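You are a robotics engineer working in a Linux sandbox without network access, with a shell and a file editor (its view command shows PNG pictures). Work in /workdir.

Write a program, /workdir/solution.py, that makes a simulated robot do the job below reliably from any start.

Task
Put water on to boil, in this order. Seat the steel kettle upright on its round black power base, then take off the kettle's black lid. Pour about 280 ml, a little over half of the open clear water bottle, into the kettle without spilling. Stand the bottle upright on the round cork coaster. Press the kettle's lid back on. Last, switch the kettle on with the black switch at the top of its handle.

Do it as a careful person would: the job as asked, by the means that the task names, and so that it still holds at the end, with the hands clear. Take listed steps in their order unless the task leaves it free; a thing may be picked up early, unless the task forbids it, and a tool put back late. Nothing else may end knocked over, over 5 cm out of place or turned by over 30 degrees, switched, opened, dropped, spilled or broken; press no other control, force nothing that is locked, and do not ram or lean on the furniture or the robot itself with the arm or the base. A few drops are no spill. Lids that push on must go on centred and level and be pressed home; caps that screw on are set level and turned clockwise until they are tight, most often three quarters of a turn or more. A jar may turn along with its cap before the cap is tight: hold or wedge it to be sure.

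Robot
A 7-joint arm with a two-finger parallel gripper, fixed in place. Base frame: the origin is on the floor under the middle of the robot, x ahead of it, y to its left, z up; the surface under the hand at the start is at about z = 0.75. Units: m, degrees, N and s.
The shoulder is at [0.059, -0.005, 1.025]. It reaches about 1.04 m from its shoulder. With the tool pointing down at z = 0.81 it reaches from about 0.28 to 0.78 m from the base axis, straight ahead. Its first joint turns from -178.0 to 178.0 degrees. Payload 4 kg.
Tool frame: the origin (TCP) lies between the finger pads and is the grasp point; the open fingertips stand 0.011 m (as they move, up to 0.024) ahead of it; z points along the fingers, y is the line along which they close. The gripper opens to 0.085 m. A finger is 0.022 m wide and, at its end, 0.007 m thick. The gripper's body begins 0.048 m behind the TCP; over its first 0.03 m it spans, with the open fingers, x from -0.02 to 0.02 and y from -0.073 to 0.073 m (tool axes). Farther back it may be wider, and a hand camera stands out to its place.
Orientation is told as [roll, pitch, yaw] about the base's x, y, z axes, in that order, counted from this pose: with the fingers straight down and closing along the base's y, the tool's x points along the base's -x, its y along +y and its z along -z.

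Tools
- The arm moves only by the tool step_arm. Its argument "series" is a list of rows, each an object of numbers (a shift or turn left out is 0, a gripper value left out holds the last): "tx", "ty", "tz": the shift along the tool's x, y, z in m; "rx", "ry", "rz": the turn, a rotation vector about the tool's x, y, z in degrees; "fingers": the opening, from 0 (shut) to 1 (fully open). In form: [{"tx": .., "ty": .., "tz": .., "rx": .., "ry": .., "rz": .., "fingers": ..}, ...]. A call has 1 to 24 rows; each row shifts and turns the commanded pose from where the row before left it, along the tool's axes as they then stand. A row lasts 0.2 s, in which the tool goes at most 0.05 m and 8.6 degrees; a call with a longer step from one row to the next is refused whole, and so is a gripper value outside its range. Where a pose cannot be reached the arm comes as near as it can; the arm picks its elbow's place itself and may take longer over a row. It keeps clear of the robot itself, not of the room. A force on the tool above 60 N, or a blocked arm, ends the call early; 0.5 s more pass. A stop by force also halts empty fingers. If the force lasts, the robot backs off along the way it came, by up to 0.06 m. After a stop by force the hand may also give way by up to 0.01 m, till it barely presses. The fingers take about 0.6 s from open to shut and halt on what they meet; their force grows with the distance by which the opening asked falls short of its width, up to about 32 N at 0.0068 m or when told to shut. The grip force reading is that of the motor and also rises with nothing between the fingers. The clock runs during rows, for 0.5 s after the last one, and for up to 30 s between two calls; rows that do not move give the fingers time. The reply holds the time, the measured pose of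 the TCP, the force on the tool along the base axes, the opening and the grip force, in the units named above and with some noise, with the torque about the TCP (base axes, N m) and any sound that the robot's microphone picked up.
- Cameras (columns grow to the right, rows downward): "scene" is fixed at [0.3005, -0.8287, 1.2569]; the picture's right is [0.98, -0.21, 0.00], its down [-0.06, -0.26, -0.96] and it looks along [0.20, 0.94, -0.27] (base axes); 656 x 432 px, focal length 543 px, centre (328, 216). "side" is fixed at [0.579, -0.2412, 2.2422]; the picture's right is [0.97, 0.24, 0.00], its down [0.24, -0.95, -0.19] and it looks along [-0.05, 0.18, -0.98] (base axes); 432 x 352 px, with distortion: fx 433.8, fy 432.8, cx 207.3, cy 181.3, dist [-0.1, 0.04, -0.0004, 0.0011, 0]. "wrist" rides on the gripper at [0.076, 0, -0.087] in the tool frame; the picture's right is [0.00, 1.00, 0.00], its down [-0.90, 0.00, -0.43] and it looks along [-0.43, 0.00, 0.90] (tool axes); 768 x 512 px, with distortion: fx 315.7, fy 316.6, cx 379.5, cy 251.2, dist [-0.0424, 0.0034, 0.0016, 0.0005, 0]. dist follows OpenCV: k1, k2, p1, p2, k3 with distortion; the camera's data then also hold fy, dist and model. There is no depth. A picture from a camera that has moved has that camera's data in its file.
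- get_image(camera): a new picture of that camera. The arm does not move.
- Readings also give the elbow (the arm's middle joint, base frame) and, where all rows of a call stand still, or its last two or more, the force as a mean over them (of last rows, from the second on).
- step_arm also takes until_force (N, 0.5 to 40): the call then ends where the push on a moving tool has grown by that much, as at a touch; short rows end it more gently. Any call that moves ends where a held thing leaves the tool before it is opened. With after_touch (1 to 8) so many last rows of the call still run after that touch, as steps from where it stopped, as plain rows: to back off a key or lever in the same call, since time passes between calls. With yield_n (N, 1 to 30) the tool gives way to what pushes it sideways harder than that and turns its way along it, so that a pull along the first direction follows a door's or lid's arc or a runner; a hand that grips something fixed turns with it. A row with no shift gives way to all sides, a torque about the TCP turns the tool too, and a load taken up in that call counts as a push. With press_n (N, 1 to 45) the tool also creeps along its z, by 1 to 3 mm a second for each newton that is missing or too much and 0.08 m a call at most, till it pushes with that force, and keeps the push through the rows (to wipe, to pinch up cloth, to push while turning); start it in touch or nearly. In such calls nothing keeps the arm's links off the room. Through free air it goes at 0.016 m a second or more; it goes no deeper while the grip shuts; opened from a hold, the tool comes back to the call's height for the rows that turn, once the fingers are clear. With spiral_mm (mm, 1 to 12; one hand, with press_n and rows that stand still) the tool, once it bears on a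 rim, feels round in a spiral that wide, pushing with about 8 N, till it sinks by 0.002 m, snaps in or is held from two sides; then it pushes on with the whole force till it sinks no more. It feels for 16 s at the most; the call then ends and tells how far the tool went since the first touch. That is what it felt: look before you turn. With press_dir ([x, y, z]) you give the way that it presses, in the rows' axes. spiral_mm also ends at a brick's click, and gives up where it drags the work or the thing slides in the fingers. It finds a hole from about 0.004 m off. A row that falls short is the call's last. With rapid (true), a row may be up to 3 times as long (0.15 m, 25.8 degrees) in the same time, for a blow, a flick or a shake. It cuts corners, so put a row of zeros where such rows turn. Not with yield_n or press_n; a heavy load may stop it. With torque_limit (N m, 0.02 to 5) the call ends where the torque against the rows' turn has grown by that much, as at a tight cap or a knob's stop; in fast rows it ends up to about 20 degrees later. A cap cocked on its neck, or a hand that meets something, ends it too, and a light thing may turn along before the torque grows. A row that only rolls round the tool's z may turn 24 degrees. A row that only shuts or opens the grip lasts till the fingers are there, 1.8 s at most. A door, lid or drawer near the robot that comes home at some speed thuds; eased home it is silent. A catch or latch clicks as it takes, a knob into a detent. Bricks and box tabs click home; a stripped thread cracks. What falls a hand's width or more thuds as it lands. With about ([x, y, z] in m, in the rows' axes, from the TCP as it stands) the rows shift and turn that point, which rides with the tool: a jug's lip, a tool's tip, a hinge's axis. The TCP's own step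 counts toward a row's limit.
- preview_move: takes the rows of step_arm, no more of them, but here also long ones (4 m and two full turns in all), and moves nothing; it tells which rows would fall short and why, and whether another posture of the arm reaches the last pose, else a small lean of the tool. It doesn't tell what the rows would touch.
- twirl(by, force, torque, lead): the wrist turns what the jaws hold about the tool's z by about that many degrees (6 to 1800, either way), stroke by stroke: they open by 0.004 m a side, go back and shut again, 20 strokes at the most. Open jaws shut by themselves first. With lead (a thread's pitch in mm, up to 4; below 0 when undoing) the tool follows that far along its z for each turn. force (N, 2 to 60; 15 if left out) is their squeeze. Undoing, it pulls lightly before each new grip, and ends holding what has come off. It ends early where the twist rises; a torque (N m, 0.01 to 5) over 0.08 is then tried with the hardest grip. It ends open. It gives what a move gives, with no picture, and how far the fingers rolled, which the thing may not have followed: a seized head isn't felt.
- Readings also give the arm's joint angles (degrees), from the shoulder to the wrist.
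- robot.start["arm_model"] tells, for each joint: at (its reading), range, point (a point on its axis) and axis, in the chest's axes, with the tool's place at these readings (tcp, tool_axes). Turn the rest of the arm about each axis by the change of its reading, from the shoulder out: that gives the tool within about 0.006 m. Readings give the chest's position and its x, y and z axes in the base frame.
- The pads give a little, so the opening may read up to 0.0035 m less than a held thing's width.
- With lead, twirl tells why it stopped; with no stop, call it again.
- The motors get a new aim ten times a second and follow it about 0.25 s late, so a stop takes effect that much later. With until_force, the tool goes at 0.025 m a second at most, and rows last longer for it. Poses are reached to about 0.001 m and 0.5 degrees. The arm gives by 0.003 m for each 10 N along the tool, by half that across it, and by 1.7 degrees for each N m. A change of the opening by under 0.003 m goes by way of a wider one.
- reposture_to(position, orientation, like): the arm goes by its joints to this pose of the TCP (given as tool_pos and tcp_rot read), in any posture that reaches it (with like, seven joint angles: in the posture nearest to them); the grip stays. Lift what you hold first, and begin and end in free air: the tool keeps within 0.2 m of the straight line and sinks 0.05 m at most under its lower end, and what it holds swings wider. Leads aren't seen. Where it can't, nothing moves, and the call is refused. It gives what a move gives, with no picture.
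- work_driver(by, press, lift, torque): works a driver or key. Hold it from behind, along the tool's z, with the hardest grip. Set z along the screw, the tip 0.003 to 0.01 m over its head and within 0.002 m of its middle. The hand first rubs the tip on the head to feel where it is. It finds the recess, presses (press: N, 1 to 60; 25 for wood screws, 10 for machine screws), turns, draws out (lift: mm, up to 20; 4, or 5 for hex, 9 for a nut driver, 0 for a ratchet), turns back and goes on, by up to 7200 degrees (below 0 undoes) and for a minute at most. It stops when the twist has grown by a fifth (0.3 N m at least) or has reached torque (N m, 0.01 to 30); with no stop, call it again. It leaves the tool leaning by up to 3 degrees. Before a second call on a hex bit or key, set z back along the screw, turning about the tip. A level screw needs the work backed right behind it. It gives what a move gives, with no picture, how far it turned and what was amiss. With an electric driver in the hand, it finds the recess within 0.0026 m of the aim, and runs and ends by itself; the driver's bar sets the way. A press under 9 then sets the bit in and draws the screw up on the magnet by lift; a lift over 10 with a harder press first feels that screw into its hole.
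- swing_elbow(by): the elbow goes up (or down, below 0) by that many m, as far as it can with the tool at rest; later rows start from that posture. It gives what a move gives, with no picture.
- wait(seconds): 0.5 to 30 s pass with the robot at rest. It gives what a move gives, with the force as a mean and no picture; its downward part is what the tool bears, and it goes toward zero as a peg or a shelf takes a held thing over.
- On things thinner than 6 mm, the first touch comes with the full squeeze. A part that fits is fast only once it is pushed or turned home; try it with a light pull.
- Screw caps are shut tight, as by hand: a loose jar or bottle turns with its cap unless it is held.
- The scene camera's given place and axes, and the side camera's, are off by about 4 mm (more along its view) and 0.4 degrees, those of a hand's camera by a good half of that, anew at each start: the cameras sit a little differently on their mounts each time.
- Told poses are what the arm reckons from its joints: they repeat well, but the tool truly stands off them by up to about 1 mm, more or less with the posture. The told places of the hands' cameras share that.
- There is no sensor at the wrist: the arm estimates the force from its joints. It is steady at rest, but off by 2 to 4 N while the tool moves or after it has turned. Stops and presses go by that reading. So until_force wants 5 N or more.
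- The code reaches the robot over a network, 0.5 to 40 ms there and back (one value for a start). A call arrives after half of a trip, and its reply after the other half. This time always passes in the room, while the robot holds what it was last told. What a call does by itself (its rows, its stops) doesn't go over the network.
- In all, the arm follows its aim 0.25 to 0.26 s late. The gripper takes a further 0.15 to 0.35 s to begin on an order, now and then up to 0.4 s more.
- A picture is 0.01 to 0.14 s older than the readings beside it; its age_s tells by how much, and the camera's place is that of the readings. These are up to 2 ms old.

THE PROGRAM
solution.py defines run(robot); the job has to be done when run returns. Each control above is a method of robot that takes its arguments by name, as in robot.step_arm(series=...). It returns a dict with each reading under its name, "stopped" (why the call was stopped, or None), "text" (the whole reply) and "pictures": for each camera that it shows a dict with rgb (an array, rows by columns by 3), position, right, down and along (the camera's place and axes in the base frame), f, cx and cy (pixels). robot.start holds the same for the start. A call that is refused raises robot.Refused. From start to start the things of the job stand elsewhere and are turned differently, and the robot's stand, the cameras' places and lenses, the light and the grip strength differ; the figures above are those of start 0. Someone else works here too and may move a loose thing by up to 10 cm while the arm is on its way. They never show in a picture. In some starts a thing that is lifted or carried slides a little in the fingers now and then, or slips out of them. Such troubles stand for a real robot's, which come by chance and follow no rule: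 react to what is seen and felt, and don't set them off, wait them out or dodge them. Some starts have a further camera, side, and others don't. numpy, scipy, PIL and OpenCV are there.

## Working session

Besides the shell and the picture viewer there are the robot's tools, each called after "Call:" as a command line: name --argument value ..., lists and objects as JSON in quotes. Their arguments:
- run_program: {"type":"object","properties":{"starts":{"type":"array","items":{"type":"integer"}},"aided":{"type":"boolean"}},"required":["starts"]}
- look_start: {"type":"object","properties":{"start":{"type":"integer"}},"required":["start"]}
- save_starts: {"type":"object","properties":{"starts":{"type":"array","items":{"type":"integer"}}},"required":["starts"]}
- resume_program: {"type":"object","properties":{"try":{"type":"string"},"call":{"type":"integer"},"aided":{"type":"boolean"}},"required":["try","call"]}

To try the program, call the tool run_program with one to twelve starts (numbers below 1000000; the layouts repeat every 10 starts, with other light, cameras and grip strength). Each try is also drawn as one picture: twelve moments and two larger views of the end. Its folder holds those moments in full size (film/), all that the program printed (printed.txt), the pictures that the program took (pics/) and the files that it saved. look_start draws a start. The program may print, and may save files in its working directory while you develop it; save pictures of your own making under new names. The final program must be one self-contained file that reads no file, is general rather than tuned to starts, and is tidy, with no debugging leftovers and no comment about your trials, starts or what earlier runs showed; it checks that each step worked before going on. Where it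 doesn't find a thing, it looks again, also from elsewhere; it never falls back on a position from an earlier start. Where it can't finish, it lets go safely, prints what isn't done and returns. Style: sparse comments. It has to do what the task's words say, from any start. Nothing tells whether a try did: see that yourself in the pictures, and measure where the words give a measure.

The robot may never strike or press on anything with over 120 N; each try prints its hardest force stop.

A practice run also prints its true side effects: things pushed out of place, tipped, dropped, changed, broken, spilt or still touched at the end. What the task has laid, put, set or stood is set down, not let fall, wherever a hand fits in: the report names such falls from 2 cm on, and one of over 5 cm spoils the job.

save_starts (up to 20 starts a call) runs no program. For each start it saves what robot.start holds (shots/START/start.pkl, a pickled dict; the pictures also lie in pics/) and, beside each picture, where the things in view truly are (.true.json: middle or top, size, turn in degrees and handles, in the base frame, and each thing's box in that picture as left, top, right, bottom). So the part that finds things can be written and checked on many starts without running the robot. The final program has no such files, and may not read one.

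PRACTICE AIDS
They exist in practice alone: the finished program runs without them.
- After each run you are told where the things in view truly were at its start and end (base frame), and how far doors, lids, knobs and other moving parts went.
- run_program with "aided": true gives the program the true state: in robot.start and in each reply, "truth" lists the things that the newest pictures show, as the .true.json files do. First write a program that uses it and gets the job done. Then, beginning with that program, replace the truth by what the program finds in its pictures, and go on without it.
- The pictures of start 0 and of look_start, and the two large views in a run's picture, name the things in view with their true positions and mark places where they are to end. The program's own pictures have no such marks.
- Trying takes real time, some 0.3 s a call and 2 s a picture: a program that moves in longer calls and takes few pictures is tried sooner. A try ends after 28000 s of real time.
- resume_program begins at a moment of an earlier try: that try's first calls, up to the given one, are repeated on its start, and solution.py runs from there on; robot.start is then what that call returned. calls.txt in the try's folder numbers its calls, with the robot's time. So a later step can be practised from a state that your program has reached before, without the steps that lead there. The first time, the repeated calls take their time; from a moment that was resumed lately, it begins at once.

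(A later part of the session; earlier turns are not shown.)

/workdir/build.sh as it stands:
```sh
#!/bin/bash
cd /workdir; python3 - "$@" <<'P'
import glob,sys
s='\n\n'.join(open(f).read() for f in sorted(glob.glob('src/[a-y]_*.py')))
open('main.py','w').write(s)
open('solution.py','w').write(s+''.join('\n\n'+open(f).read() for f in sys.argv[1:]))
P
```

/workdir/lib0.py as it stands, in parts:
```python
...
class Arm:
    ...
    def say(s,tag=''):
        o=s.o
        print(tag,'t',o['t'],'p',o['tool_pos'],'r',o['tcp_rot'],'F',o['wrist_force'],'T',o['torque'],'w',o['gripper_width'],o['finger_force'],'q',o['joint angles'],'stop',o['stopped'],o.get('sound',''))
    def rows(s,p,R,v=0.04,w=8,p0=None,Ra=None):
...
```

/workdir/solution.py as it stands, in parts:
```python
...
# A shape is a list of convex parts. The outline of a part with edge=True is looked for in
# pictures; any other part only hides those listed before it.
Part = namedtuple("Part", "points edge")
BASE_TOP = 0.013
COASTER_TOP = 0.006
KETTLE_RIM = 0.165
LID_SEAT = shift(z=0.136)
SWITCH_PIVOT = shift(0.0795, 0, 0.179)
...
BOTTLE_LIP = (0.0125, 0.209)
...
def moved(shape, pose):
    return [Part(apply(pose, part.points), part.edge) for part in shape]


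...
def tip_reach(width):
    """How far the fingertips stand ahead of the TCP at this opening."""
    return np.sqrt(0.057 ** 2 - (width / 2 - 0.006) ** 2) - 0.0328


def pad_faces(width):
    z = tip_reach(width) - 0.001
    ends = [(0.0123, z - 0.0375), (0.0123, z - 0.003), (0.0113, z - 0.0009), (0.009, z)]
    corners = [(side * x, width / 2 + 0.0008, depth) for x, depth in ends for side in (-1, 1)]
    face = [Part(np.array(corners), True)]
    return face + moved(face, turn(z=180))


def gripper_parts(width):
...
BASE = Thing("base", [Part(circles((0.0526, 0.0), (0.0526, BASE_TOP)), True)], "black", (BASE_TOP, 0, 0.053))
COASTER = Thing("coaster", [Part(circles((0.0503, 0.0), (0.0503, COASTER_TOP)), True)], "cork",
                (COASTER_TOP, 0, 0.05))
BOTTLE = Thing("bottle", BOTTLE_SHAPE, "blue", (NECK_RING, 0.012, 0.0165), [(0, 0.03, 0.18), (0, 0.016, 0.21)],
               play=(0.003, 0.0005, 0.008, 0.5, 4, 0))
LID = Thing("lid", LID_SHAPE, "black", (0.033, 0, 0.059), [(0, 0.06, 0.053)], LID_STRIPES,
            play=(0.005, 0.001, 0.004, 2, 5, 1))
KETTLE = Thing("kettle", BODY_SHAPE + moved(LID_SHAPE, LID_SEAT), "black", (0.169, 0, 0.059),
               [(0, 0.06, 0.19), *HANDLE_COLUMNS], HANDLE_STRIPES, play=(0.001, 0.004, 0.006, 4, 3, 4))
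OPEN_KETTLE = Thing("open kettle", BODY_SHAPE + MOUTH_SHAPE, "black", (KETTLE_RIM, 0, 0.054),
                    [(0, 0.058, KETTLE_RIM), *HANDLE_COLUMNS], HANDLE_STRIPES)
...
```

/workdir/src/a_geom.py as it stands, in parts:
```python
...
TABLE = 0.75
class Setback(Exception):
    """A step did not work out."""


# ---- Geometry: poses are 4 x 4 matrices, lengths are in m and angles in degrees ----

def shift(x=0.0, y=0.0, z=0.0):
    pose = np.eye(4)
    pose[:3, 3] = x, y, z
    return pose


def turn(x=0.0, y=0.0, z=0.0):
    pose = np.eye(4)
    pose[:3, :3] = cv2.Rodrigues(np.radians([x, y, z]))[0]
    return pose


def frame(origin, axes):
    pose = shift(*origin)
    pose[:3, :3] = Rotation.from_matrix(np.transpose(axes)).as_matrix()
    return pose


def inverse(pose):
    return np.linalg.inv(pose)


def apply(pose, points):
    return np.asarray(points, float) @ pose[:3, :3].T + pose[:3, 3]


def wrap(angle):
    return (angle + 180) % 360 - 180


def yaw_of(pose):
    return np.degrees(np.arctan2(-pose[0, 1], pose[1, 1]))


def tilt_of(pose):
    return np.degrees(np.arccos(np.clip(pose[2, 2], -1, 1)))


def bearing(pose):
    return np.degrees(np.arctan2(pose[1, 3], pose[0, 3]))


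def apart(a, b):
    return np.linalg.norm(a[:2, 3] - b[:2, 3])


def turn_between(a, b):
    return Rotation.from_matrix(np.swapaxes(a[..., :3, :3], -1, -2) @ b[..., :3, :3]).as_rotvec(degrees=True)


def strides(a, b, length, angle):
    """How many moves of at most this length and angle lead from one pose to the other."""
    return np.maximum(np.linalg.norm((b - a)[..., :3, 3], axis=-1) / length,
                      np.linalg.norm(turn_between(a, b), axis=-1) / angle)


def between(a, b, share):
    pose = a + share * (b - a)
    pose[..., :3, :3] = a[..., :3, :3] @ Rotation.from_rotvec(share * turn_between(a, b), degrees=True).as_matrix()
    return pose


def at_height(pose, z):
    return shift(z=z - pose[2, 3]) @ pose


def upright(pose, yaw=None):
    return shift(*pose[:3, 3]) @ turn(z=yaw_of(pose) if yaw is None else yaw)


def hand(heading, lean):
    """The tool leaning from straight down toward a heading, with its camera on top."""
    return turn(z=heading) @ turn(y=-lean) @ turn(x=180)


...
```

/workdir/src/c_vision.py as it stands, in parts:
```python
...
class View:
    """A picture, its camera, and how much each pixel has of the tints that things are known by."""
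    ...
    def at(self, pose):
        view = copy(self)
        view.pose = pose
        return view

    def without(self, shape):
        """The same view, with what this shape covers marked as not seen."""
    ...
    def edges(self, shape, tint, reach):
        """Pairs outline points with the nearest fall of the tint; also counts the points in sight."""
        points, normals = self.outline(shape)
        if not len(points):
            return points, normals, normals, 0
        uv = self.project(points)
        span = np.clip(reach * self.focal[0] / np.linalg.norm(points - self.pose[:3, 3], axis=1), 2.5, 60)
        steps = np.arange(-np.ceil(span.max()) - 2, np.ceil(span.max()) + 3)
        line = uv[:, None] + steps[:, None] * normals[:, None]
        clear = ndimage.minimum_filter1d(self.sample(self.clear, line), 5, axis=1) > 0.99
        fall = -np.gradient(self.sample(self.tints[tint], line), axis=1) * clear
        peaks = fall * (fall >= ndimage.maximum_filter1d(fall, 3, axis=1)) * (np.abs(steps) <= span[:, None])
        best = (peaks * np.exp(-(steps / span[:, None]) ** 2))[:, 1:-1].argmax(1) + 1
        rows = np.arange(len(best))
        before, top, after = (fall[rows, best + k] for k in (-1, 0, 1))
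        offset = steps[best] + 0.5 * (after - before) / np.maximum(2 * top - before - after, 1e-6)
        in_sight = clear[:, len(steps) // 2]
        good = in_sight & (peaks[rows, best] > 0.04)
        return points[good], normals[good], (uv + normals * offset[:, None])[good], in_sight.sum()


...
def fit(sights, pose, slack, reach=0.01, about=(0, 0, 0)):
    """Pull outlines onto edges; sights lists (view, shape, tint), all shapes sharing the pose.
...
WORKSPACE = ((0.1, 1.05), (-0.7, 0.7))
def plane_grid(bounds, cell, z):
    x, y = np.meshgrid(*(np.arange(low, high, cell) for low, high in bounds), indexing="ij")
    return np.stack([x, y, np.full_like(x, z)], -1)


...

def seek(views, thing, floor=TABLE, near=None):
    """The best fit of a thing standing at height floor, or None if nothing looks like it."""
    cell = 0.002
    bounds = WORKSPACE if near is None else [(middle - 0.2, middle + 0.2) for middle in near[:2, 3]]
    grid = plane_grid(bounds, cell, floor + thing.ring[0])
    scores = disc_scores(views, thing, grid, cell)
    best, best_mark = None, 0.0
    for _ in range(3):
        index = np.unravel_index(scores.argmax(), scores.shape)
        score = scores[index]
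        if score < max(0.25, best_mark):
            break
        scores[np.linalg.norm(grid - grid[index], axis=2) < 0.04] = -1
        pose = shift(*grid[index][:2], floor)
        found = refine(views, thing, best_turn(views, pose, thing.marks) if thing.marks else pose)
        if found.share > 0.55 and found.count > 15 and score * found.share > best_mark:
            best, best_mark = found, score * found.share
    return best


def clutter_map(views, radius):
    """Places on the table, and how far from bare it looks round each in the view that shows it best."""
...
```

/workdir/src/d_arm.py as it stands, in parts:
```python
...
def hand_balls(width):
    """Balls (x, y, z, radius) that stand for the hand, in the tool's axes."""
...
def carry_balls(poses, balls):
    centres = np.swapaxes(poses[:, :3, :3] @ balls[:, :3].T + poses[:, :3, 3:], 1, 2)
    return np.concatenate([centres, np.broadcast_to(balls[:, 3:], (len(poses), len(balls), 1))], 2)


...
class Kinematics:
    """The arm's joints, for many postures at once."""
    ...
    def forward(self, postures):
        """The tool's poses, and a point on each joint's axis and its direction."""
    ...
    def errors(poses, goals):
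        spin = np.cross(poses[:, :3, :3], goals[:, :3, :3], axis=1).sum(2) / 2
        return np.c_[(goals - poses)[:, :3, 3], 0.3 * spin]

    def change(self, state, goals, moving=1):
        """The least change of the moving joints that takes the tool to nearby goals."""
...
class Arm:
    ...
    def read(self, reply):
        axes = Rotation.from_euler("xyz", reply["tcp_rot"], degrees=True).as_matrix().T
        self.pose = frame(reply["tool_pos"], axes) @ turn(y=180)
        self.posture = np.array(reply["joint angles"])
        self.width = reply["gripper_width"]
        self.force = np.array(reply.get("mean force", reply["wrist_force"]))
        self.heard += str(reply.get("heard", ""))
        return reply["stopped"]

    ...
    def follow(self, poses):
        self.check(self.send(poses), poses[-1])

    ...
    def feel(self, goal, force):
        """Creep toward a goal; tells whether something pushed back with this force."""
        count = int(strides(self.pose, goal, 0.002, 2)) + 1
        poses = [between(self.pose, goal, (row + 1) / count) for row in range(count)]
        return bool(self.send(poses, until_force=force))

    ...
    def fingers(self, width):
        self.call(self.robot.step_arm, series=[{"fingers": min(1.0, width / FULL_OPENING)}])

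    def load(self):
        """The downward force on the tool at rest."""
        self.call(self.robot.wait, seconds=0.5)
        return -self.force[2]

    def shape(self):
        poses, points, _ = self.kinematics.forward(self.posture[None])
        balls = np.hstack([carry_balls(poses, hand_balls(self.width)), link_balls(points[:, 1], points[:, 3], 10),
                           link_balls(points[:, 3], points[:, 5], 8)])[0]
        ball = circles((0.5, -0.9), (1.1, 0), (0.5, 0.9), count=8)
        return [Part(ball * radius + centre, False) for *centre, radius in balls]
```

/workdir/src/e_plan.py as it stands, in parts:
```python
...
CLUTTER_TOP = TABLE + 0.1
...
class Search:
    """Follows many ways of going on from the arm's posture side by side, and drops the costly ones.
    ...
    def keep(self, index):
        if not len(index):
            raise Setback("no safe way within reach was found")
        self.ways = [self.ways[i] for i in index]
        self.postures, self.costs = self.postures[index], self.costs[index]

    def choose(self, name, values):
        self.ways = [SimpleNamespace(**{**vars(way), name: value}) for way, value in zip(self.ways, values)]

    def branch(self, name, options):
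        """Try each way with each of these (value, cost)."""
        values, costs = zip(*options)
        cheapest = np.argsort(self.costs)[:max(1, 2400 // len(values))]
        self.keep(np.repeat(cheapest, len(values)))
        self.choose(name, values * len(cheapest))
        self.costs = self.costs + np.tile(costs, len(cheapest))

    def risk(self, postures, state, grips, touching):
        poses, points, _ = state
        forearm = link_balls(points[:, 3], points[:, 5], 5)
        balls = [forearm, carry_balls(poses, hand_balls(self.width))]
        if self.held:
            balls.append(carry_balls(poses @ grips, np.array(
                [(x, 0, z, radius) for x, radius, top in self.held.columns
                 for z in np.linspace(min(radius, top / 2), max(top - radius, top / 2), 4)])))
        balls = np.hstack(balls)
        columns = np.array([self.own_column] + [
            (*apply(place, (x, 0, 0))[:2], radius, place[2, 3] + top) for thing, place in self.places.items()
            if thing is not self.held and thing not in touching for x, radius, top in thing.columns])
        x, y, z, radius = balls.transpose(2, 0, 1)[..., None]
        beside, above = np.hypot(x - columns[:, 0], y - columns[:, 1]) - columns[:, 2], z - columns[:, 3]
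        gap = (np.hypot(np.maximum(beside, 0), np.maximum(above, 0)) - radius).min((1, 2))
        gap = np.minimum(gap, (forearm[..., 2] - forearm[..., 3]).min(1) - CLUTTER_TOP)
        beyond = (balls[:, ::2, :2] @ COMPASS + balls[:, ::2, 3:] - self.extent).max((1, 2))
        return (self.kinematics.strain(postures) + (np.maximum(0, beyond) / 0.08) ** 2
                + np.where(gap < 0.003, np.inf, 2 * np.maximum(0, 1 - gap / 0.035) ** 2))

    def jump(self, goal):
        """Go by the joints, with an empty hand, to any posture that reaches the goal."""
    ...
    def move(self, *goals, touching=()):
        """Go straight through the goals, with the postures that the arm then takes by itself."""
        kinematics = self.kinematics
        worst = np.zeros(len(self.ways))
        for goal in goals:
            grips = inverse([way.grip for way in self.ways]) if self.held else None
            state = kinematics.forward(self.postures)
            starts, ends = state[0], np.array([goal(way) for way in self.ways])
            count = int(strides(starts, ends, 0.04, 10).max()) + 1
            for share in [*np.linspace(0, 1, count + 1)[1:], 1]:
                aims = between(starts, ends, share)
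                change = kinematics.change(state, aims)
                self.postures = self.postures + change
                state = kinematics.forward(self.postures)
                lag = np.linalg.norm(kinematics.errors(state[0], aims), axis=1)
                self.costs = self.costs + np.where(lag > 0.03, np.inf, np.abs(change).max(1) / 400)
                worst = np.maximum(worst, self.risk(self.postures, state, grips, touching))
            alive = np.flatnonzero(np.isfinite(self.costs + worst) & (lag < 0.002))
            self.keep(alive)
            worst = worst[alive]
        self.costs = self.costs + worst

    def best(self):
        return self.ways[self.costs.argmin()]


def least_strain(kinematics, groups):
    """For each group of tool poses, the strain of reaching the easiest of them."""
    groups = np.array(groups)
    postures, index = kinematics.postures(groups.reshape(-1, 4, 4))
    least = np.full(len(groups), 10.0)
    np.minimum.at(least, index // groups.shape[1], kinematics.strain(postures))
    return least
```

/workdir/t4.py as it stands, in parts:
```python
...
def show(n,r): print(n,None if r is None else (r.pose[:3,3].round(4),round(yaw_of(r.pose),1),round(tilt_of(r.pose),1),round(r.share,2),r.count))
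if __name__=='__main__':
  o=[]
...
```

```bash
cd /workdir && cat > src/f_scene.py <<'E'
class Scene:
    """Where the things are, kept up to date with the cameras."""

    def __init__(self, robot, arm):
        self.robot, self.arm = robot, arm
        self.places, self.records = {}, {}
        self.held = self.grip = None
        self.errors = {camera: np.eye(4) for camera in robot.start["pictures"]}
        self.fixed = [camera for camera in self.errors if camera != "wrist"]
        self.newest = {camera: (arm.pose, View(picture)) for camera, picture in robot.start["pictures"].items()}

    def view(self, camera="wrist"):
        if self.newest[camera][0] is not self.arm.pose:
            self.newest[camera] = self.arm.pose, View(self.robot.get_image(camera=camera)["pictures"][camera])
        view = self.newest[camera][1]
        own = moved(gripper_parts(self.arm.width), self.arm.pose) if camera == "wrist" else self.arm.shape()
        return view.at(view.told @ self.errors[camera]).without(own)

    def view_of(self, thing, camera="wrist"):
        """A view without the other things, where they may hide this one or be taken for it."""
        view = self.view(camera)
        if self.held:
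            self.places[self.held] = self.arm.pose @ inverse(self.grip)
        ranges = {other: np.linalg.norm(apply(place, (0, 0, other.ring[0])) - view.pose[:3, 3])
                  for other, place in self.places.items()}
        for other, place in self.places.items():
            if other is not thing and (other.tint == thing.tint or ranges[other] < ranges.get(thing, 0)):
                view = view.without(moved(other.shape, place))
        return view

    def put(self, thing, place):
        self.places[thing], self.records[thing] = place, []

    def observe(self, thing):
        """Look for a thing where it was and round there; tells whether it was seen."""
        old, views = self.places.get(thing), []
        for cameras in (["wrist"], self.fixed):
            views += [self.view_of(thing, camera) for camera in cameras]
            if old is None:
                found = seek(views, thing)
            else:
                found = surest(seek(views, thing, old[2, 3], old), refine(views, thing, old))
            if found:
                break
        else:
            return False
        if old is not None and strides(old, found.pose, 0.007, 8) < 1:
            views += self.records[thing][:2]
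            found = refine(views, thing, found.pose)
        self.places[thing], self.records[thing] = found.pose, views
        return True

    def stance(self, thing):
        """The pose of a thing in its latest views, without taking it to be upright."""
        slack = (0.01, 0.01, 0.01, 6, 6, 3)
        return refine(self.records[thing], thing, self.places[thing], slack, 0.015, (0, 0, thing.ring[0])).pose

    def observe_grip(self):
        """See how the held thing sits in the fingers; tells whether it was seen there."""
        views, expected = [self.view_of(self.held)], self.arm.pose @ inverse(self.grip)
        found = surest(*(refine(views, self.held, expected, self.held.play, reach, self.grip[:3, 3])
                         for reach in (0.004, 0.012)))
        if found:
            self.grip = inverse(found.pose) @ self.arm.pose
        return bool(found)

    def calibrate(self, first):
        """Find how the cameras sit on their mounts, from the first pictures and the newest wrist picture."""
        origin = np.eye(4)

        def sight(view, shape, tint):
            return view.at(origin), moved(shape, inverse(view.told)), tint

        def things_in(view):
            return [sight(view, moved(thing.shape, place), thing.tint) for thing, place in self.places.items()]

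        pair = [first["wrist"], self.newest["wrist"]]
        pads = [sight(view, moved(pad_faces(FULL_OPENING), tool), "black") for tool, view in pair]
        views = [view.without(moved(gripper_parts(FULL_OPENING), tool)) for tool, view in pair]
        sights = []
        for _ in range(4):
            self.errors["wrist"] = inverse(fit(pads + sights, origin, [0.002] * 3 + [0.25] * 3, 0.012).pose)
            views = [view.at(view.told @ self.errors["wrist"]) for view in views]
            for thing, place in self.places.items():
                self.places[thing], self.records[thing] = refine(views, thing, place, reach=0.012).pose, views
            sights = things_in(views[0]) + things_in(views[1])
        for camera in self.fixed:
            found = fit(things_in(first[camera][1]), origin, [0.005] * 3 + [0.4] * 3, 0.025)
            self.errors[camera] = inverse(found.pose)
E
cat > src/g_job.py <<'E'
# ---- The job ----

HOVER = TABLE + 0.35
CARRY_HEIGHTS = [(CLUTTER_TOP + 0.015, 0.0), (TABLE + 0.24, 0.6)]

# The tool takes hold at place @ offset @ grip, coming from there @ back. The widths are those of
# the fingers as they come, as they hold, and as they are told to close.
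Grasp = namedtuple("Grasp", "thing offset grip back opening width squeeze")

# With one finger through the handle's loop, the kettle cannot swing between the pads.
LOOP_GRASPS = [(Grasp(KETTLE, np.eye(4), shift(0.101, 0.003 * side, 0.105) @ turn(y=5.5) @ hand(90 * side, lean),
                      turn(y=-lean) @ shift(-0.06, 0, -0.01) @ turn(y=lean), 0.04, 0.016, 0.0), abs(lean - 60) / 50)
               for side in (-1, 1) for lean in (48, 60, 72)]
HANDLE_TOP_GRASPS = [(Grasp(KETTLE, np.eye(4), shift(0.088, 0, 0.163) @ hand(heading, lean),
                            shift(z=-0.07), 0.07, 0.038, 0.0), abs(lean) / 60)
                     for heading in (0, 180) for lean in (-15, 0, 15)]
BOTTLE_GRASPS = [(Grasp(BOTTLE, turn(z=heading), shift(-0.003, 0, 0.115) @ hand(0, 65),
                        shift(z=-0.09), FULL_OPENING, 0.056, 0.05), 0.0) for heading in range(-120, 121, 15)]


def lid_grasps(offset):
    return [(Grasp(LID, offset, shift(0.003, 0, 0.05) @ hand(heading, lean),
                   shift(z=-0.07), 0.05, 0.026, 0.0), abs(lean - 10) / 60)
            for heading in (0, 180) for lean in (-10, 10, 22, 35)]


# Poses in the kettle's axes in which the shut fingertips just touch the free end of the switch.
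SWITCH_TOUCHES = [(SWITCH_PIVOT @ shift(0.022, 0, 0.003) @ hand(heading, lean) @ shift(0.01, 0, -tip_reach(0)),
                   abs(heading - 180) / 300 + lean / 100)
                  for heading in range(60, 301, 30) for lean in (20, 40)]

# What stays in the bottle depends only on how far it is tipped: at this angle 280 ml have run out.
POUR_ANGLE = 86.5
DRY_ANGLE = 40


def tipped(kettle, aim, angle):
    """The bottle's pose when tipped over the kettle; aim is its direction and the side of the hand."""
    direction, side = aim
    short = np.interp(angle, (0, DRY_ANGLE), (0.105, 0.018))
    above = np.interp(angle, (0, 20, 40, 50, 60, 70, 80, 87), (0.15, 0.138, 0.102, 0.076, 0.056, 0.042, 0.031, 0.025))
    lip = upright(kettle, direction) @ shift(-short, 0, KETTLE_RIM + above)
    return lip @ turn(y=angle) @ shift(-BOTTLE_LIP[0], 0, -BOTTLE_LIP[1]) @ turn(z=side)


def ramp(times, angles):
    return np.interp(np.arange(ROW_TIME, times[-1] + ROW_TIME / 2, ROW_TIME), times, angles)


def hover(pose):
    return at_height(pose, max(HOVER, pose[2, 3]))


class Job:
    def __init__(self, robot):
        self.arm = Arm(robot)
        self.scene = Scene(robot, self.arm)
        self.places = self.scene.places
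        self.first_views = dict(self.scene.newest)
        self.table_views = []
        self.grasp = None

    def search(self):
        search = Search(self.arm, self.places, pose=self.arm.pose, grip=self.scene.grip, grasp=self.grasp)
        search.held = self.scene.held
        return search

    def go_to_lookout(self, direction, distance):
        pose = turn(z=direction) @ shift(distance, 0, TABLE + 0.45) @ hand(0, 35)
        search = self.search()
        search.jump(lambda way: pose)
        self.arm.jump(pose, search.best().posture)

    def find(self, *things):
        """Look from one place after another until all of these things have been seen."""
        direction = bearing(self.places[things[0]]) if things[0] in self.places else 0
        for aside, distance in ((0, 0.5), (25, 0.5), (-25, 0.5), (0, 0.65), (0, 0.38)):
            self.go_to_lookout(direction + aside, distance)
            things = [thing for thing in things if not self.scene.observe(thing)]
            if not things:
                return
        raise Setback(f"the {things[0].name} was not found")

    def still_there(self, thing, place):
        return strides(place, self.places[thing], 0.015, 12) < 1

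    def reach_for(self, source, plan, entry):
        """Bring the hand to its entry pose by a thing, planning anew if the thing is moved meanwhile."""
        for _ in range(4):
            place = self.places[source]
            way = plan(place)
            self.arm.jump(hover(place @ entry(way)), way.posture)
            self.arm.fingers(way.opening)
            seen = self.scene.observe(source)
            if seen and self.still_there(source, place):
                self.arm.move(self.places[source] @ entry(way))
                seen = self.scene.observe(source)
                if seen and self.still_there(source, place):
                    return way
                self.arm.move(hover(self.arm.pose))
            if not seen:
                self.find(source)
        raise Setback(f"the {source.name} was not where it had been seen")

    def take_hold(self, source, grasps, onward):
        """Close the fingers on a thing, with the grasp that best suits what onward plans to follow."""
        def entry(way):
            return way.grasp.offset @ way.grasp.grip @ way.grasp.back

        def plan(place):
            search = self.search()
            search.branch("grasp", grasps)
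            search.branch("opening", [(grasps[0][0].opening, 0)])
            search.choose("grip", [way.grasp.grip for way in search.ways])
            search.width = grasps[0][0].opening
            search.jump(lambda way: hover(place @ entry(way)))
            search.move(lambda way: place @ entry(way))
            search.move(lambda way: place @ way.grasp.offset @ way.grip, touching=[source])
            search.held = grasps[0][0].thing
            onward(search)
            return search.best()

        way = self.reach_for(source, plan, entry)
        grasp = self.grasp = way.grasp
        pose = self.places[source] @ grasp.offset @ grasp.grip
        self.arm.move(between(pose, pose @ grasp.back, 0.75), pose, speed=0.07)
        self.arm.fingers(grasp.squeeze)
        if not self.gripping():
            raise Setback(f"the fingers missed the {grasp.thing.name}")
        return way

    def gripping(self):
        return abs(self.arm.width - self.grasp.width) < 0.007

    def check_hold(self):
        if not self.gripping():
            raise Setback(f"the {self.grasp.thing.name} has left the fingers")
        return self.scene.observe_grip()

    def pick(self, source, grasps, onward, lift=0.02):
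        def lift_and_on(search):
            search.move(lambda way: shift(z=lift) @ way.pose, touching=[source])
            onward(search)

        self.take_hold(source, grasps, lift_and_on)
        self.scene.held, self.scene.grip = self.grasp.thing, self.grasp.grip
        self.arm.move(shift(z=lift) @ self.arm.pose, speed=0.05)

    def release(self):
        self.arm.fingers(self.grasp.opening)
        if self.scene.held:
            self.scene.put(self.scene.held, self.arm.pose @ inverse(self.scene.grip))
        back, self.grasp, self.scene.held = self.grasp.back, None, None
        self.arm.move(self.arm.pose @ back, speed=0.07)

    def carry_poses(self, way, support):
        """The tool's poses at the two ends of the level way to a spot."""
        here, there = way.pose @ inverse(way.grip), self.places.get(support, np.eye(4)) @ way.spot
        height = max(way.height, here[2, 3], there[2, 3] + 0.06)
        return [at_height(upright(pose), height) @ way.grip for pose in (here, there)]

    def plan_placing(self, search, support, spots):
        origin, thing = self.places.get(support, np.eye(4)), search.held
        search.branch("height", CARRY_HEIGHTS)
        search.branch("spot", spots)
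        search.choose("ends", [self.carry_poses(way, support) for way in search.ways])
        search.move(lambda way: way.ends[0], lambda way: way.ends[1])
        search.move(lambda way: origin @ way.spot @ way.grip, touching=[support])
        search.held = None
        search.move(lambda way: way.pose @ way.grasp.back, lambda way: hover(way.pose), touching=[support, thing])

    def carry(self, support, spots):
        """Bring the held thing over one of the spots, given in the axes of the support (None: the table)."""
        for _ in range(4):
            search = self.search()
            self.plan_placing(search, support, spots)
            way, place = search.best(), self.places.get(support)
            start, end = way.ends
            self.arm.move(start, speed=0.12)
            for pose in (between(end, start, min(1, 0.16 / (apart(start, end) + 1e-6))), end):
                self.arm.move(pose, speed=0.15)
                self.check_hold()
                if support and self.scene.observe(support) and not self.still_there(support, place):
                    break
            else:
                return self.places.get(support, np.eye(4)) @ way.spot
        raise Setback(f"the {support.name} was not where it had been seen")

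    def lower(self, goal, force=6, gap=0.015):
        """Lower the held thing until it bears, and check that it does so at its goal."""
        self.arm.move(shift(z=gap + 0.01) @ goal @ self.scene.grip, speed=0.1)
        self.check_hold()
        self.arm.move(shift(z=gap) @ goal @ self.scene.grip)
        self.arm.heard = ""
        if not self.arm.feel(shift(z=-0.012) @ goal @ self.scene.grip, force):
            raise Setback(f"nothing was felt under the {self.scene.held.name}")
        if (self.arm.pose @ inverse(self.scene.grip))[2, 3] > goal[2, 3] + 0.004:
            raise Setback(f"the {self.scene.held.name} met something too early")

    def set_down(self, support, spots):
        thing, goal = self.scene.held, self.carry(support, spots)
        self.lower(goal)
        self.release()
        self.scene.put(thing, goal)
        return goal

    def bare_spots(self, yaws):
        """Free places on the table for what is in the hand, near where the kettle is."""
        points, clutter = clutter_map(self.table_views, 0.075)
        costs = 2 * clutter + 2 * np.linalg.norm(points - self.places[BASE][:3, 3], axis=1)
        reach = np.linalg.norm(points[:, :2], axis=1)
        costs[(reach < 0.42) | (reach > 0.72) | (clutter > 1)] = np.inf
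        for thing, place in self.places.items():
            if thing is not self.scene.held:
                costs[np.linalg.norm(points[:, :2] - place[:2, 3], axis=1) < 0.15] = np.inf
        spots = []
        while len(spots) < 8 * len(yaws) and np.isfinite(costs.min()):
            point = points[costs.argmin()]
            spots += [(shift(*point) @ turn(z=yaw), costs.min()) for yaw in yaws]
            costs[np.linalg.norm(points - point, axis=1) < 0.05] = np.inf
        if not spots:
            raise Setback("no free place was seen on the table")
        return spots

    def survey(self):
        self.find(KETTLE, BASE, BOTTLE, COASTER)
        self.scene.calibrate(self.first_views)
        self.table_views = self.scene.records[BASE]

    def turn_kettle(self):
        """Turn the kettle where it stands, so that a finger can get through its handle."""
        def onward(search):
            place = self.places[KETTLE]
            search.branch("turn", [(angle, abs(abs(wrap(yaw_of(place) + angle - bearing(place))) - 100) / 30)
                                   for angle in range(-90, 91, 15) if abs(angle) > 20])
            search.move(*(lambda way, share=share: place @ turn(z=share * way.turn) @ way.grip
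                          for share in (0.25, 0.5, 0.75, 1)))

        angle = self.take_hold(KETTLE, HANDLE_TOP_GRASPS, onward).turn
        place = self.places[KETTLE]
        grip = inverse(place) @ self.arm.pose
        self.arm.follow([place @ turn(z=part) @ grip for part in ramp((0, 4), (0, angle))])
        self.release()
        self.scene.put(KETTLE, place @ turn(z=angle))
        self.scene.observe(KETTLE)
        self.arm.move(hover(self.arm.pose))

    def seat_kettle(self):
        # The kettle is to stand turned so that its lid and switch are easy to reach.
        seats = [shift(z=BASE_TOP) @ turn(z=yaw) for yaw in range(0, 360, 15)]
        tasks = [grasp.offset @ grasp.grip for grasp, _ in lid_grasps(LID_SEAT)], [pose for pose, _ in SWITCH_TOUCHES]
        costs = sum(least_strain(self.arm.kinematics, [[hover(self.places[BASE] @ seat @ pose) for pose in poses]
                                                       for seat in seats]) for poses in tasks)
        spots = list(zip(seats, 3 * costs))
        try:
            self.pick(KETTLE, LOOP_GRASPS, lambda search: self.plan_placing(search, BASE, spots))
        except OutOfReach:
            self.turn_kettle()
            self.pick(KETTLE, LOOP_GRASPS, lambda search: self.plan_placing(search, BASE, spots))
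        self.check_hold()
        self.set_down(BASE, spots)
        self.scene.observe(KETTLE)
        self.arm.move(hover(self.arm.pose))
        self.check_seated(KETTLE)

    def check_seated(self, kettle):
        if not self.scene.observe(kettle):
            self.find(kettle)
        stance = self.scene.stance(kettle)
        if tilt_of(stance) > 3 or abs(stance[2, 3] - TABLE - BASE_TOP) > 0.005:
            self.places[kettle] = stance
            raise Setback("the kettle is not seated")

    def open_kettle(self):
        self.go_to_lookout(bearing(self.places[BASE]), 0.5)
        self.table_views = [self.scene.view()]
        spots = self.bare_spots(range(0, 360, 30))
        self.pick(KETTLE, lid_grasps(LID_SEAT), lambda search: self.plan_placing(search, None, spots), 0.07)
        self.scene.put(OPEN_KETTLE, self.places.pop(KETTLE))
        self.check_hold()
        self.set_down(None, spots)
        self.arm.move(hover(self.arm.pose))
        self.find(OPEN_KETTLE, BOTTLE, COASTER)
        self.check_seated(OPEN_KETTLE)

    def plan_pouring(self, search):
        kettle = self.places[OPEN_KETTLE]
        search.branch("aim", [((bearing(kettle) + heading - side, side), 0)
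                              for heading in range(-90, 91, 15) for side in (-90, 90)])
        search.branch("rise", CARRY_HEIGHTS)
        search.move(lambda way: at_height(upright(way.pose @ inverse(way.grip)), way.rise) @ way.grip,
                    lambda way: at_height(tipped(kettle, way.aim, 0), way.rise) @ way.grip)
        search.move(*(lambda way, angle=angle: tipped(kettle, way.aim, angle) @ way.grip
                      for angle in (0, DRY_ANGLE, 65, POUR_ANGLE, 65, DRY_ANGLE, 0)))
        self.plan_placing(search, COASTER, COASTER_SPOTS)

    def pour(self):
        arm, scene = self.arm, self.scene

        def tip(times, angles):
            arm.follow([tipped(self.places[OPEN_KETTLE], way.aim, angle) @ scene.grip for angle in ramp(times, angles)])

        self.pick(BOTTLE, BOTTLE_GRASPS, self.plan_pouring)
        self.check_hold()
        search = self.search()
        self.plan_pouring(search)
        way, kettle = search.best(), self.places[OPEN_KETTLE]
        ready = tipped(kettle, way.aim, 0)
        arm.move(*(at_height(pose, way.rise) @ scene.grip for pose in (upright(arm.pose @ inverse(scene.grip)), ready)),
                 ready @ scene.grip, speed=0.12)
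        full = arm.load()
        self.check_hold()
        scene.observe(OPEN_KETTLE)
        tip((0, 0.4, 2, 2.4), (0, 4, DRY_ANGLE - 4, DRY_ANGLE))
        self.check_hold()
        scene.observe(OPEN_KETTLE)
        tip((0, 1, 3, 4.8, 8, 13), (DRY_ANGLE, 55, 73, 80, POUR_ANGLE, POUR_ANGLE))
        self.check_hold()
        tip((0, 1.6, 3.2, 3.6), (POUR_ANGLE, DRY_ANGLE, 4, 0))
        print("poured", full - arm.load())

    def stand_bottle(self):
        self.set_down(COASTER, COASTER_SPOTS)
        self.scene.observe(BOTTLE)
        self.arm.move(hover(self.arm.pose))

    def close_kettle(self):
        spots = [(LID_SEAT, 0)]
        self.find(OPEN_KETTLE, LID)
        self.pick(LID, lid_grasps(np.eye(4)), lambda search: self.plan_placing(search, OPEN_KETTLE, spots))
        self.check_hold()
        self.lower(self.carry(OPEN_KETTLE, spots), 13, 0.036)
        self.release()
        del self.places[LID]
        self.scene.put(KETTLE, self.places.pop(OPEN_KETTLE))
        self.scene.observe(KETTLE)
        self.arm.move(hover(self.arm.pose))
        self.check_seated(KETTLE)

    def switch_on(self):
        def entry(way):
            return shift(z=0.04) @ way.touch

        def plan(place):
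            search = self.search()
            search.branch("touch", SWITCH_TOUCHES)
            search.branch("opening", [(0.0, 0)])
            search.width = 0
            search.jump(lambda way: hover(place @ entry(way)))
            search.move(lambda way: place @ entry(way))
            search.move(lambda way: place @ way.touch, touching=[KETTLE])
            return search.best()

        way = self.reach_for(KETTLE, plan, entry)
        touch = self.places[KETTLE] @ way.touch
        self.arm.move(shift(z=0.005) @ touch, speed=0.05)
        self.arm.heard, free = "", self.arm.load()
        for depth in np.arange(0, 0.011, 0.0015):
            self.arm.move(shift(z=-depth) @ touch)
            if "click" in self.arm.heard or free + self.arm.force[2] > 6:
                break
        self.arm.move(self.places[KETTLE] @ entry(way), speed=0.07)
        self.scene.observe(KETTLE)
        self.arm.move(hover(self.arm.pose))
        self.check_seated(KETTLE)


COASTER_SPOTS = [(shift(z=COASTER_TOP) @ turn(z=yaw), 0) for yaw in range(0, 360, 15)]


def run(robot):
    job = Job(robot)
    for step in (job.survey, job.seat_kettle, job.open_kettle, job.pour, job.stand_bottle, job.close_kettle,
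                 job.switch_on):
        try:
            step()
        except Setback as why:
            print("not done:", step.__name__, why)
            return
E
python3 - <<'E'
import re
def sub(f,a,b):
    s=open(f).read();assert a in s,(f,a);open(f,'w').write(s.replace(a,b))
sub('src/a_geom.py','''    """A step did not work out."""
''','''    """A step did not work out."""


class OutOfReach(Setback):
    """No safe way was found for the arm."""
''')
sub('src/e_plan.py','raise Setback("no safe','raise OutOfReach("no safe')
sub('src/e_plan.py','''            alive = np.flatnonzero(''','''            self.choose("pose", ends)
            alive = np.flatnonzero(''')
sub('src/c_vision.py','''def seek(''','''def surest(*fits):
    sure = [found for found in fits if found and found.share > 0.55 and found.count > 15]
    return max(sure, key=lambda found: found.share * found.count, default=None)


def seek(''')
sub('src/c_vision.py','if found.share > 0.55 and found.count > 15 and score','if surest(found) and score')
sub('src/c_vision.py','''        if not len(points):
            return points, normals, normals, 0''','''        ahead = (points - self.pose[:3, 3]) @ self.pose[:3, 2] > 0.01
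        points, normals = points[ahead], normals[ahead]
        if not len(points):
            return points, normals, normals, 0''')
sub('src/e_plan.py','''            balls.append(carry_balls(poses @ grips, np.array(
                [(x, 0, z, radius) for x, radius, top in self.held.columns
                 for z in np.linspace(min(radius, top / 2), max(top - radius, top / 2), 4)])))
''','''            balls.append(carry_balls(poses @ grips, np.array(
                [(x, 0, z, radius) for x, radius, top in self.held.columns
                 for z in np.linspace(radius, max(top - radius, radius), 4)])))
''')
E
cat > dbg.py <<'E'
# ===== DEBUG (not part of the final program) =====
import time as _time, traceback as _tb, sys as _sys
np.set_printoptions(suppress=True, linewidth=200, precision=4)
_T = {}; _S = SimpleNamespace(n=0, t=0, job=None, last={}, pics=0)
def _true(thing):
    try:
        if thing in (KETTLE, OPEN_KETTLE):
            k, s = _T['steel kettle'], _T['kettle switch']
            A = np.array([(0.0275,0,0.089),(0.1005,0,0.105),(0.0795,0,0.179)]); B = np.array([k['centre'],k['handles'][0],s['pivot']])
            if k['tilt'] == 0:
                return shift(*k['centre']) @ turn(z=k['yaw']) @ shift(-0.0275, 0, -0.089)
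            R = Rotation.align_vectors(np.vstack([B-B.mean(0),0.1*np.array(s['axis'])]),np.vstack([A-A.mean(0),[0,0.1,0]]))[0].as_matrix()
            return frame(B.mean(0)-R@A.mean(0), R.T)
        if thing is BASE: return shift(*_T['kettle baseT']['top']) @ shift(z=-BASE_TOP)
        if thing is COASTER: return shift(*_T['coasterT']['top']) @ shift(z=-COASTER_TOP)
        if thing is BOTTLE: return shift(*_T['water bottle']['centre']) @ shift(z=-0.1045)
        if thing is LID:
            l = _T['kettle lid']; return shift(*l['centre']) @ turn(z=l['yaw']) @ shift(-0.003, 0, -0.026)
    except KeyError:
        return None
def _ps(p): return f"{(p[:3,3]).round(4)} yaw {yaw_of(p):.1f} tilt {tilt_of(p):.1f}"
def _err(thing, p):
    t = _true(thing)
    if t is None: return ''
    c = {BOTTLE: (0, 0, 0.1045), LID: (0.003, 0, 0.026)}.get(thing, (0, 0, 0))
    name = {BOTTLE: 'water bottle', LID: 'kettle lid', KETTLE: 'steel kettle', OPEN_KETTLE: 'steel kettle'}.get(thing)
    return f" ERR {((apply(p, c) - apply(t, c))*1000).round(1)}" + (f" dyaw {wrap(yaw_of(p)-yaw_of(t)):.1f}" if thing.marks else '') + (f" truetilt {_T[name]['tilt']}" if name else '')
class _Robot:
    def __init__(s, r):
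        s.r = r; s.start = r.start; s.Refused = r.Refused; s.take(r.start)
    def take(s, o):
        tr = o.get('truth')
        if isinstance(tr, dict): tr = tr.get('things', tr)
        for t in tr or []:
            k = t['name'] + ('T' if 'top' in t else ''); p = np.array(t.get('centre', t.get('top')))
            held = _S.job and _S.job.grasp and {KETTLE: ('steel kettle', 'kettle switch', 'kettle lid', 'steel kettleT'), LID: ('kettle lid',), BOTTLE: ('water bottle',)}[_S.job.grasp.thing] or ()
            if k in _S.last and k not in held and np.linalg.norm(p - _S.last[k]) > 0.004: print(f"   !! {k} moved {_S.last[k]} -> {p} tilt {t.get('tilt')} yaw {t.get('yaw')}")
            _T[k] = t; _S.last[k] = p
    def __getattr__(s, name):
        def f(**k):
            o = getattr(s.r, name)(**k); _S.n += 1; _S.t = o.get('t', _S.t)
            if 'tool_pos' in o:
                ex = {a: b for a, b in o.items() if a not in ('stopped','text','t','tool_pos','tcp_rot','wrist_force','torque','gripper_width','finger_force','joint angles','elbow','chest position','chest axes','truth','pictures',"joints allow a turn about the tool's z of",'stops so far')}
                print(f"  #{_S.n} t{o['t']:.1f} {name[:4]}{len(k.get('series', ''))} p{np.round(o['tool_pos'],4)} F{np.round(o['wrist_force'],1)} w{o['gripper_width']:.4f}/{o['finger_force']:.0f} q{np.round(o['joint angles']).astype(int)} {o['stopped'] or ''} {ex or ''}")
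            else: print(f"  #{_S.n} {name} {k.get('camera','')}")
            s.take(o); return o
        return f
def _wrap(cls, name, after=None, before=None):
    old = getattr(cls, name)
    def f(self, *a, **k):
        if before: before(self, *a)
        r = old(self, *a, **k)
        if after: after(self, r, *a)
        return r
    f.__name__ = name; f.__doc__ = old.__doc__
    setattr(cls, name, f)
_fits = []
_refine = refine
def refine(*a, **k):
    r = _refine(*a, **k); _fits.append(f"{len(a[0])}v {r.share:.2f}/{r.count}"); return r
def _fl():
    s = ' '.join(_fits); _fits.clear(); return s
def _keep(sc, kind, thing):
    import pickle
    with open('log.pkl', 'ab') as f:
        pickle.dump(dict(n=_S.n, kind=kind, thing=thing.name, places={t.name: p for t, p in sc.places.items()}, errors=sc.errors, tool=sc.arm.pose, width=sc.arm.width, posture=sc.arm.posture,
                         held=sc.held and sc.held.name, grip=sc.grip, true={t.name: _true(t) for t in (KETTLE, OPEN_KETTLE, LID, BASE, COASTER, BOTTLE)}, told={c: v[1].told for c, v in sc.newest.items()}, T=dict(_T)), f)
_wrap(Scene, 'observe', lambda s, r, th: print(f" observe {th.name} {r} [{_fl()}] " + (_ps(s.places[th]) + _err(th, s.places[th]) if th in s.places else '')), lambda s, th: _keep(s, 'observe', th))
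_wrap(Scene, 'stance', lambda s, r, th, *a: print(f" stance {th.name} [{_fl()}] {_ps(r)}{_err(th, r)}"))
def _g(s, r):
    d = _S.job.grasp.grip @ inverse(s.grip); p = s.arm.pose @ inverse(s.grip)
    print(f" grip {s.held.name} {r} [{_fl()}] slid {((s.grip-_S.job.grasp.grip)[:3,3]*1000).round(1)} rot {turn_between(np.eye(4), d).round(1)} tilt {tilt_of(p):.1f}{_err(s.held, p)}")
_wrap(Scene, 'observe_grip', _g, lambda s: _keep(s, 'grip', s.held))
def _c(s, r, f):
    _fl()
    for c, e in s.errors.items(): print(' calib', c, (e[:3,3]*1000).round(1), turn_between(np.eye(4), e).round(2))
    for th, p in s.places.items(): print(' calibrated', th.name, _ps(p), _err(th, p))
_wrap(Scene, 'calibrate', _c)
def _b(s, r):
    d = {k: (v if np.isscalar(v) or k == 'aim' else np.round(v).astype(int) if k == 'posture' else _ps(v) if k in ('spot', 'touch') else f"{yaw_of(v.offset @ v.grip @ turn(x=180)):.0f}/{180-tilt_of(v.grip):.0f}") for k, v in vars(r).items() if k not in ('pose', 'grip', 'ends') and v is not None}
    print(f" plan cost {s.costs.min():.2f} of {len(s.costs)} cpu {_time.process_time()-s.t0:.1f} {d}")
_wrap(Search, 'best', _b)
_wrap(Search, '__init__', before=lambda s, *a: setattr(s, 't0', _time.process_time()))
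_wrap(Job, '__init__', lambda s, r, *a: setattr(_S, 'job', s))
for _n in ('survey', 'seat_kettle', 'turn_kettle', 'open_kettle', 'pour', 'stand_bottle', 'close_kettle', 'switch_on', 'recover'):
    if hasattr(Job, _n): _wrap(Job, _n, before=lambda s, *a, n=_n: print(f"== {n} t={_S.t}"))
_run = run
def run(robot):
    try: _run(_Robot(robot))
    except Exception: print(_tb.format_exc())
    print('END t', _S.t, 'calls', _S.n, 'switch', _T.get('kettle switch', {}).get('now'))
    print('\n' * 1500)
E
./build.sh dbg.py; python3 -c "import solution"; cat > fake.py <<'E'
# kinematic stand-in: tests planning and logic with perfect sight
import sys,pickle,json,glob,io,contextlib,time
import solution as S
from solution import *
class Fake:
    class Refused(Exception): pass
    def __init__(s,n):
        s.start=pickle.load(open(f'shots/{n}/start.pkl','rb'));s.K=Kinematics(s.start);s.q=np.array(s.start['joint angles'])[None];s.w=.085;s.t=0
        s.start['truth']=[t for f in glob.glob(f'shots/{n}/pics/*.true.json') for t in json.load(open(f))['things']]
    def out(s,stopped=None):
        P=s.K.forward(s.q)[0][0]
        return {'t':s.t,'tool_pos':P[:3,3],'tcp_rot':Rotation.from_matrix((P@turn(y=180))[:3,:3]).as_euler('xyz',degrees=True),'joint angles':s.q[0],'gripper_width':s.w,'finger_force':0,'wrist_force':[0,0,0],'stopped':stopped,'heard':'click snap'}
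    def wait(s,seconds): s.t+=seconds;return s.out()
    def get_image(s,camera): return {'pictures':s.start['pictures']}
    def reposture_to(s,position,orientation,like): s.t+=1+abs(s.q-like).max()/25;s.q=np.array(like)[None];return s.out()
    def step_arm(s,series,until_force=None):
        P=s.K.forward(s.q)[0][0];s.t+=.5
        for r in series[:-6] if until_force else series:
            s.t+=.2
            if 'fingers' in r: s.w=max(r['fingers']*.085,S._S.job.grasp.width if S._S.job.grasp else 0);continue
            P=P@shift(r['tx'],r['ty'],r['tz'])@turn(r['rx'],r['ry'],r['rz'])
            for _ in range(3): s.q=np.clip(s.q+s.K.change(s.K.forward(s.q),P[None]),s.K.low,s.K.high)
        return s.out('touch' if until_force else None)
def obs(s,th):
    if th not in s.places: s.put(th,shift(*JIT.get(th,(0,0)))@S._true(th))
    return True
Scene.observe=obs;Scene.observe_grip=lambda s:True;Scene.calibrate=lambda s,f:None;Scene.stance=lambda s,t:s.places[t]
def cm(v,r):
    g=plane_grid(WORKSPACE,.028,TABLE).reshape(-1,3);return g,np.where(abs(g[:,1])<.3,.2,5)
S.clutter_map=cm
JIT={}
if __name__=='__main__':
  for n in sys.argv[1:]:
    b=io.StringIO();S._S.last.clear();S._S.n=0
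    with contextlib.redirect_stdout(b): S.run(Fake(int(n)))
    print('START',n);print('\n'.join(l[:230] for l in b.getvalue().split('\n') if l and not l.startswith('  #') and not l.startswith('==') and ('plan' not in l or 'opening' in l)))
E
time python3 fake.py 0 1 2 3
```

```text
START 0
 plan cost 3.26 of 110 cpu 0.1 {'grasp': '180/15', 'opening': 0.07, 'posture': array([  33,   48,   50,   31,  -40,   94, -169]), 'turn': 90}
 plan cost 1.90 of 264 cpu 0.7 {'grasp': '-90/48', 'opening': 0.04, 'posture': array([ 83,  11,  50, 107,  22,  21, -32]), 'height': 0.865, 'spot': '[0.    0.    0.013] yaw 60.0 tilt 0.0'}
 plan cost 1.92 of 838 cpu 1.9 {'grasp': '-0/10', 'opening': 0.05, 'posture': array([-6, 22,  0, 71, -9, 84, 67]), 'height': 0.865, 'spot': '[ 0.548 -0.168  0.75 ] yaw 30.0 tilt 0.0'}
not done: pour no safe way within reach was found
END t 91.80501465036798 calls 46 switch 0.0
START 1
 plan cost 4.75 of 218 cpu 0.6 {'grasp': '-90/48', 'opening': 0.04, 'posture': array([ 30,  -2,  50, 118, -54,  60, 108]), 'height': 0.865, 'spot': '[0.    0.    0.013] yaw 165.0 tilt 0.0'}
 plan cost 2.25 of 521 cpu 1.1 {'grasp': '180/35', 'opening': 0.05, 'posture': array([ 16,  39,   0,  50,  20,  61, -36]), 'height': 0.865, 'spot': '[0.716 0.    0.75 ] yaw 180.0 tilt 0.0'}
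not done: pour no safe way within reach was found
END t 69.55967694589131 calls 36 switch 0.0
START 2
 plan cost 1.86 of 366 cpu 1.0 {'grasp': '-90/60', 'opening': 0.04, 'posture': array([  40,   22,  -25,  101,   65,   91, -121]), 'height': 0.865, 'spot': '[0.    0.    0.013] yaw 75.0 tilt 0.0'}
 plan cost 1.97 of 1185 cpu 1.7 {'grasp': '-0/10', 'opening': 0.05, 'posture': array([ -6,  40,   0,  39, -10,  99,  79]), 'height': 0.865, 'spot': '[ 0.632 -0.168  0.75 ] yaw 30.0 tilt 0.0'}
not done: pour no safe way within reach was found
END t 72.85063591725869 calls 36 switch 0.0
START 3
 plan cost 1.94 of 245 cpu 0.6 {'grasp': '-90/48', 'opening': 0.04, 'posture': array([  0,   7, -50, 112,  62,  49, -83]), 'height': 0.865, 'spot': '[0.    0.    0.013] yaw 135.0 tilt 0.0'}
 plan cost 5.37 of 879 cpu 1.7 {'grasp': '0/10', 'opening': 0.05, 'posture': array([  20,   53,   50,   17,  146, -109,  -47]), 'height': 0.865, 'spot': '[0.52  0.028 0.75 ] yaw 90.0 tilt 0.0'}
not done: pour no safe way within reach was found
END t 73.12097859752566 calls 36 switch 0.0
real	0m24.136s
user	0m23.248s
sys	0m0.444s
```

```bash
cd /workdir && cat > t7.py <<'E'
from fake import *
import traceback
f=Fake(3);r=S._Robot(f);j=Job(r)
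for th in (KETTLE,BASE,BOTTLE,COASTER): j.scene.observe(th)
del j.places[KETTLE];K=j.places[OPEN_KETTLE]=j.places[BASE]@shift(z=.013)@turn(z=135)
g=BOTTLE_GRASPS[0][0].grip
bb=np.array([(x, 0, z, radius) for x, radius, top in BOTTLE.columns for z in np.linspace(radius, max(top - radius, radius), 4)])
def gap(P):
    b=np.hstack([carry_balls(P[None],hand_balls(.085)),carry_balls((P@inverse(g))[None],bb)])[0]
    d=np.hypot(np.maximum(np.hypot(b[:,0]-K[0,3],b[:,1]-K[1,3])-.058,0),np.maximum(b[:,2]-K[2,3]-.165,0))-b[:,3];return d.argmin(),d.min().round(4)
for a in (0,10,20,30,40,50,60,70,80,86.5): print(a,gap(tipped(K,(90,-90),a)@g),(tipped(K,(90,-90),a)@g)[:3,3])
for a,b in ((0,40),(40,65),(65,86.5)): print(a,b,gap(between(tipped(K,(90,-90),a)@g,tipped(K,(90,-90),b)@g,.5)))
try: j.pour()
except Setback: traceback.print_exc()
E
python3 t7.py 2>&1 | grep -v '\^\^\|~~'
```

```text
Traceback (most recent call last):
  File "/workdir/t7.py", line 13, in <module>
    try: j.pour()
  File "/workdir/solution.py", line 1273, in f
    r = old(self, *a, **k)
  File "/workdir/solution.py", line 1143, in pour
    self.pick(BOTTLE, BOTTLE_GRASPS, self.plan_pouring)
  File "/workdir/solution.py", line 985, in pick
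    self.take_hold(source, grasps, lift_and_on)
  File "/workdir/solution.py", line 963, in take_hold
    way = self.reach_for(source, plan, entry)
  File "/workdir/solution.py", line 931, in reach_for
    way = plan(place)
  File "/workdir/solution.py", line 960, in plan
    onward(search)
  File "/workdir/solution.py", line 983, in lift_and_on
    onward(search)
  File "/workdir/solution.py", line 1133, in plan_pouring
    search.move(*(lambda way, angle=angle: tipped(kettle, way.aim, angle) @ way.grip
  File "/workdir/solution.py", line 733, in move
    self.keep(alive)
  File "/workdir/solution.py", line 662, in keep
    raise OutOfReach("no safe way within reach was found")
solution.OutOfReach: no safe way within reach was found
0 (np.int64(16), np.float64(0.0295)) [ 0.711  -0.0265  0.984 ]
10 (np.int64(5), np.float64(0.0321)) [ 0.711  -0.0209  0.9816]
20 (np.int64(5), np.float64(0.0242)) [ 0.711  -0.0144  0.9819]
30 (np.int64(7), np.float64(0.0071)) [ 0.711  -0.0066  0.9728]
40 (np.int64(7), np.float64(-0.0102)) [0.711 0.003 0.966]
50 (np.int64(7), np.float64(-0.0193)) [ 0.711  -0.007   0.9532]
60 (np.int64(7), np.float64(-0.007)) [ 0.711  -0.0147  0.9478]
70 (np.int64(7), np.float64(0.005)) [ 0.711  -0.0196  0.9496]
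80 (np.int64(19), np.float64(0.0088)) [ 0.711  -0.0217  0.955 ]
86.5 (np.int64(19), np.float64(0.0095)) [ 0.711  -0.0216  0.9602]
0 40 (np.int64(5), np.float64(0.017))
40 65 (np.int64(7), np.float64(-0.0179))
65 86.5 (np.int64(19), np.float64(0.0096))
== pour t=0
```

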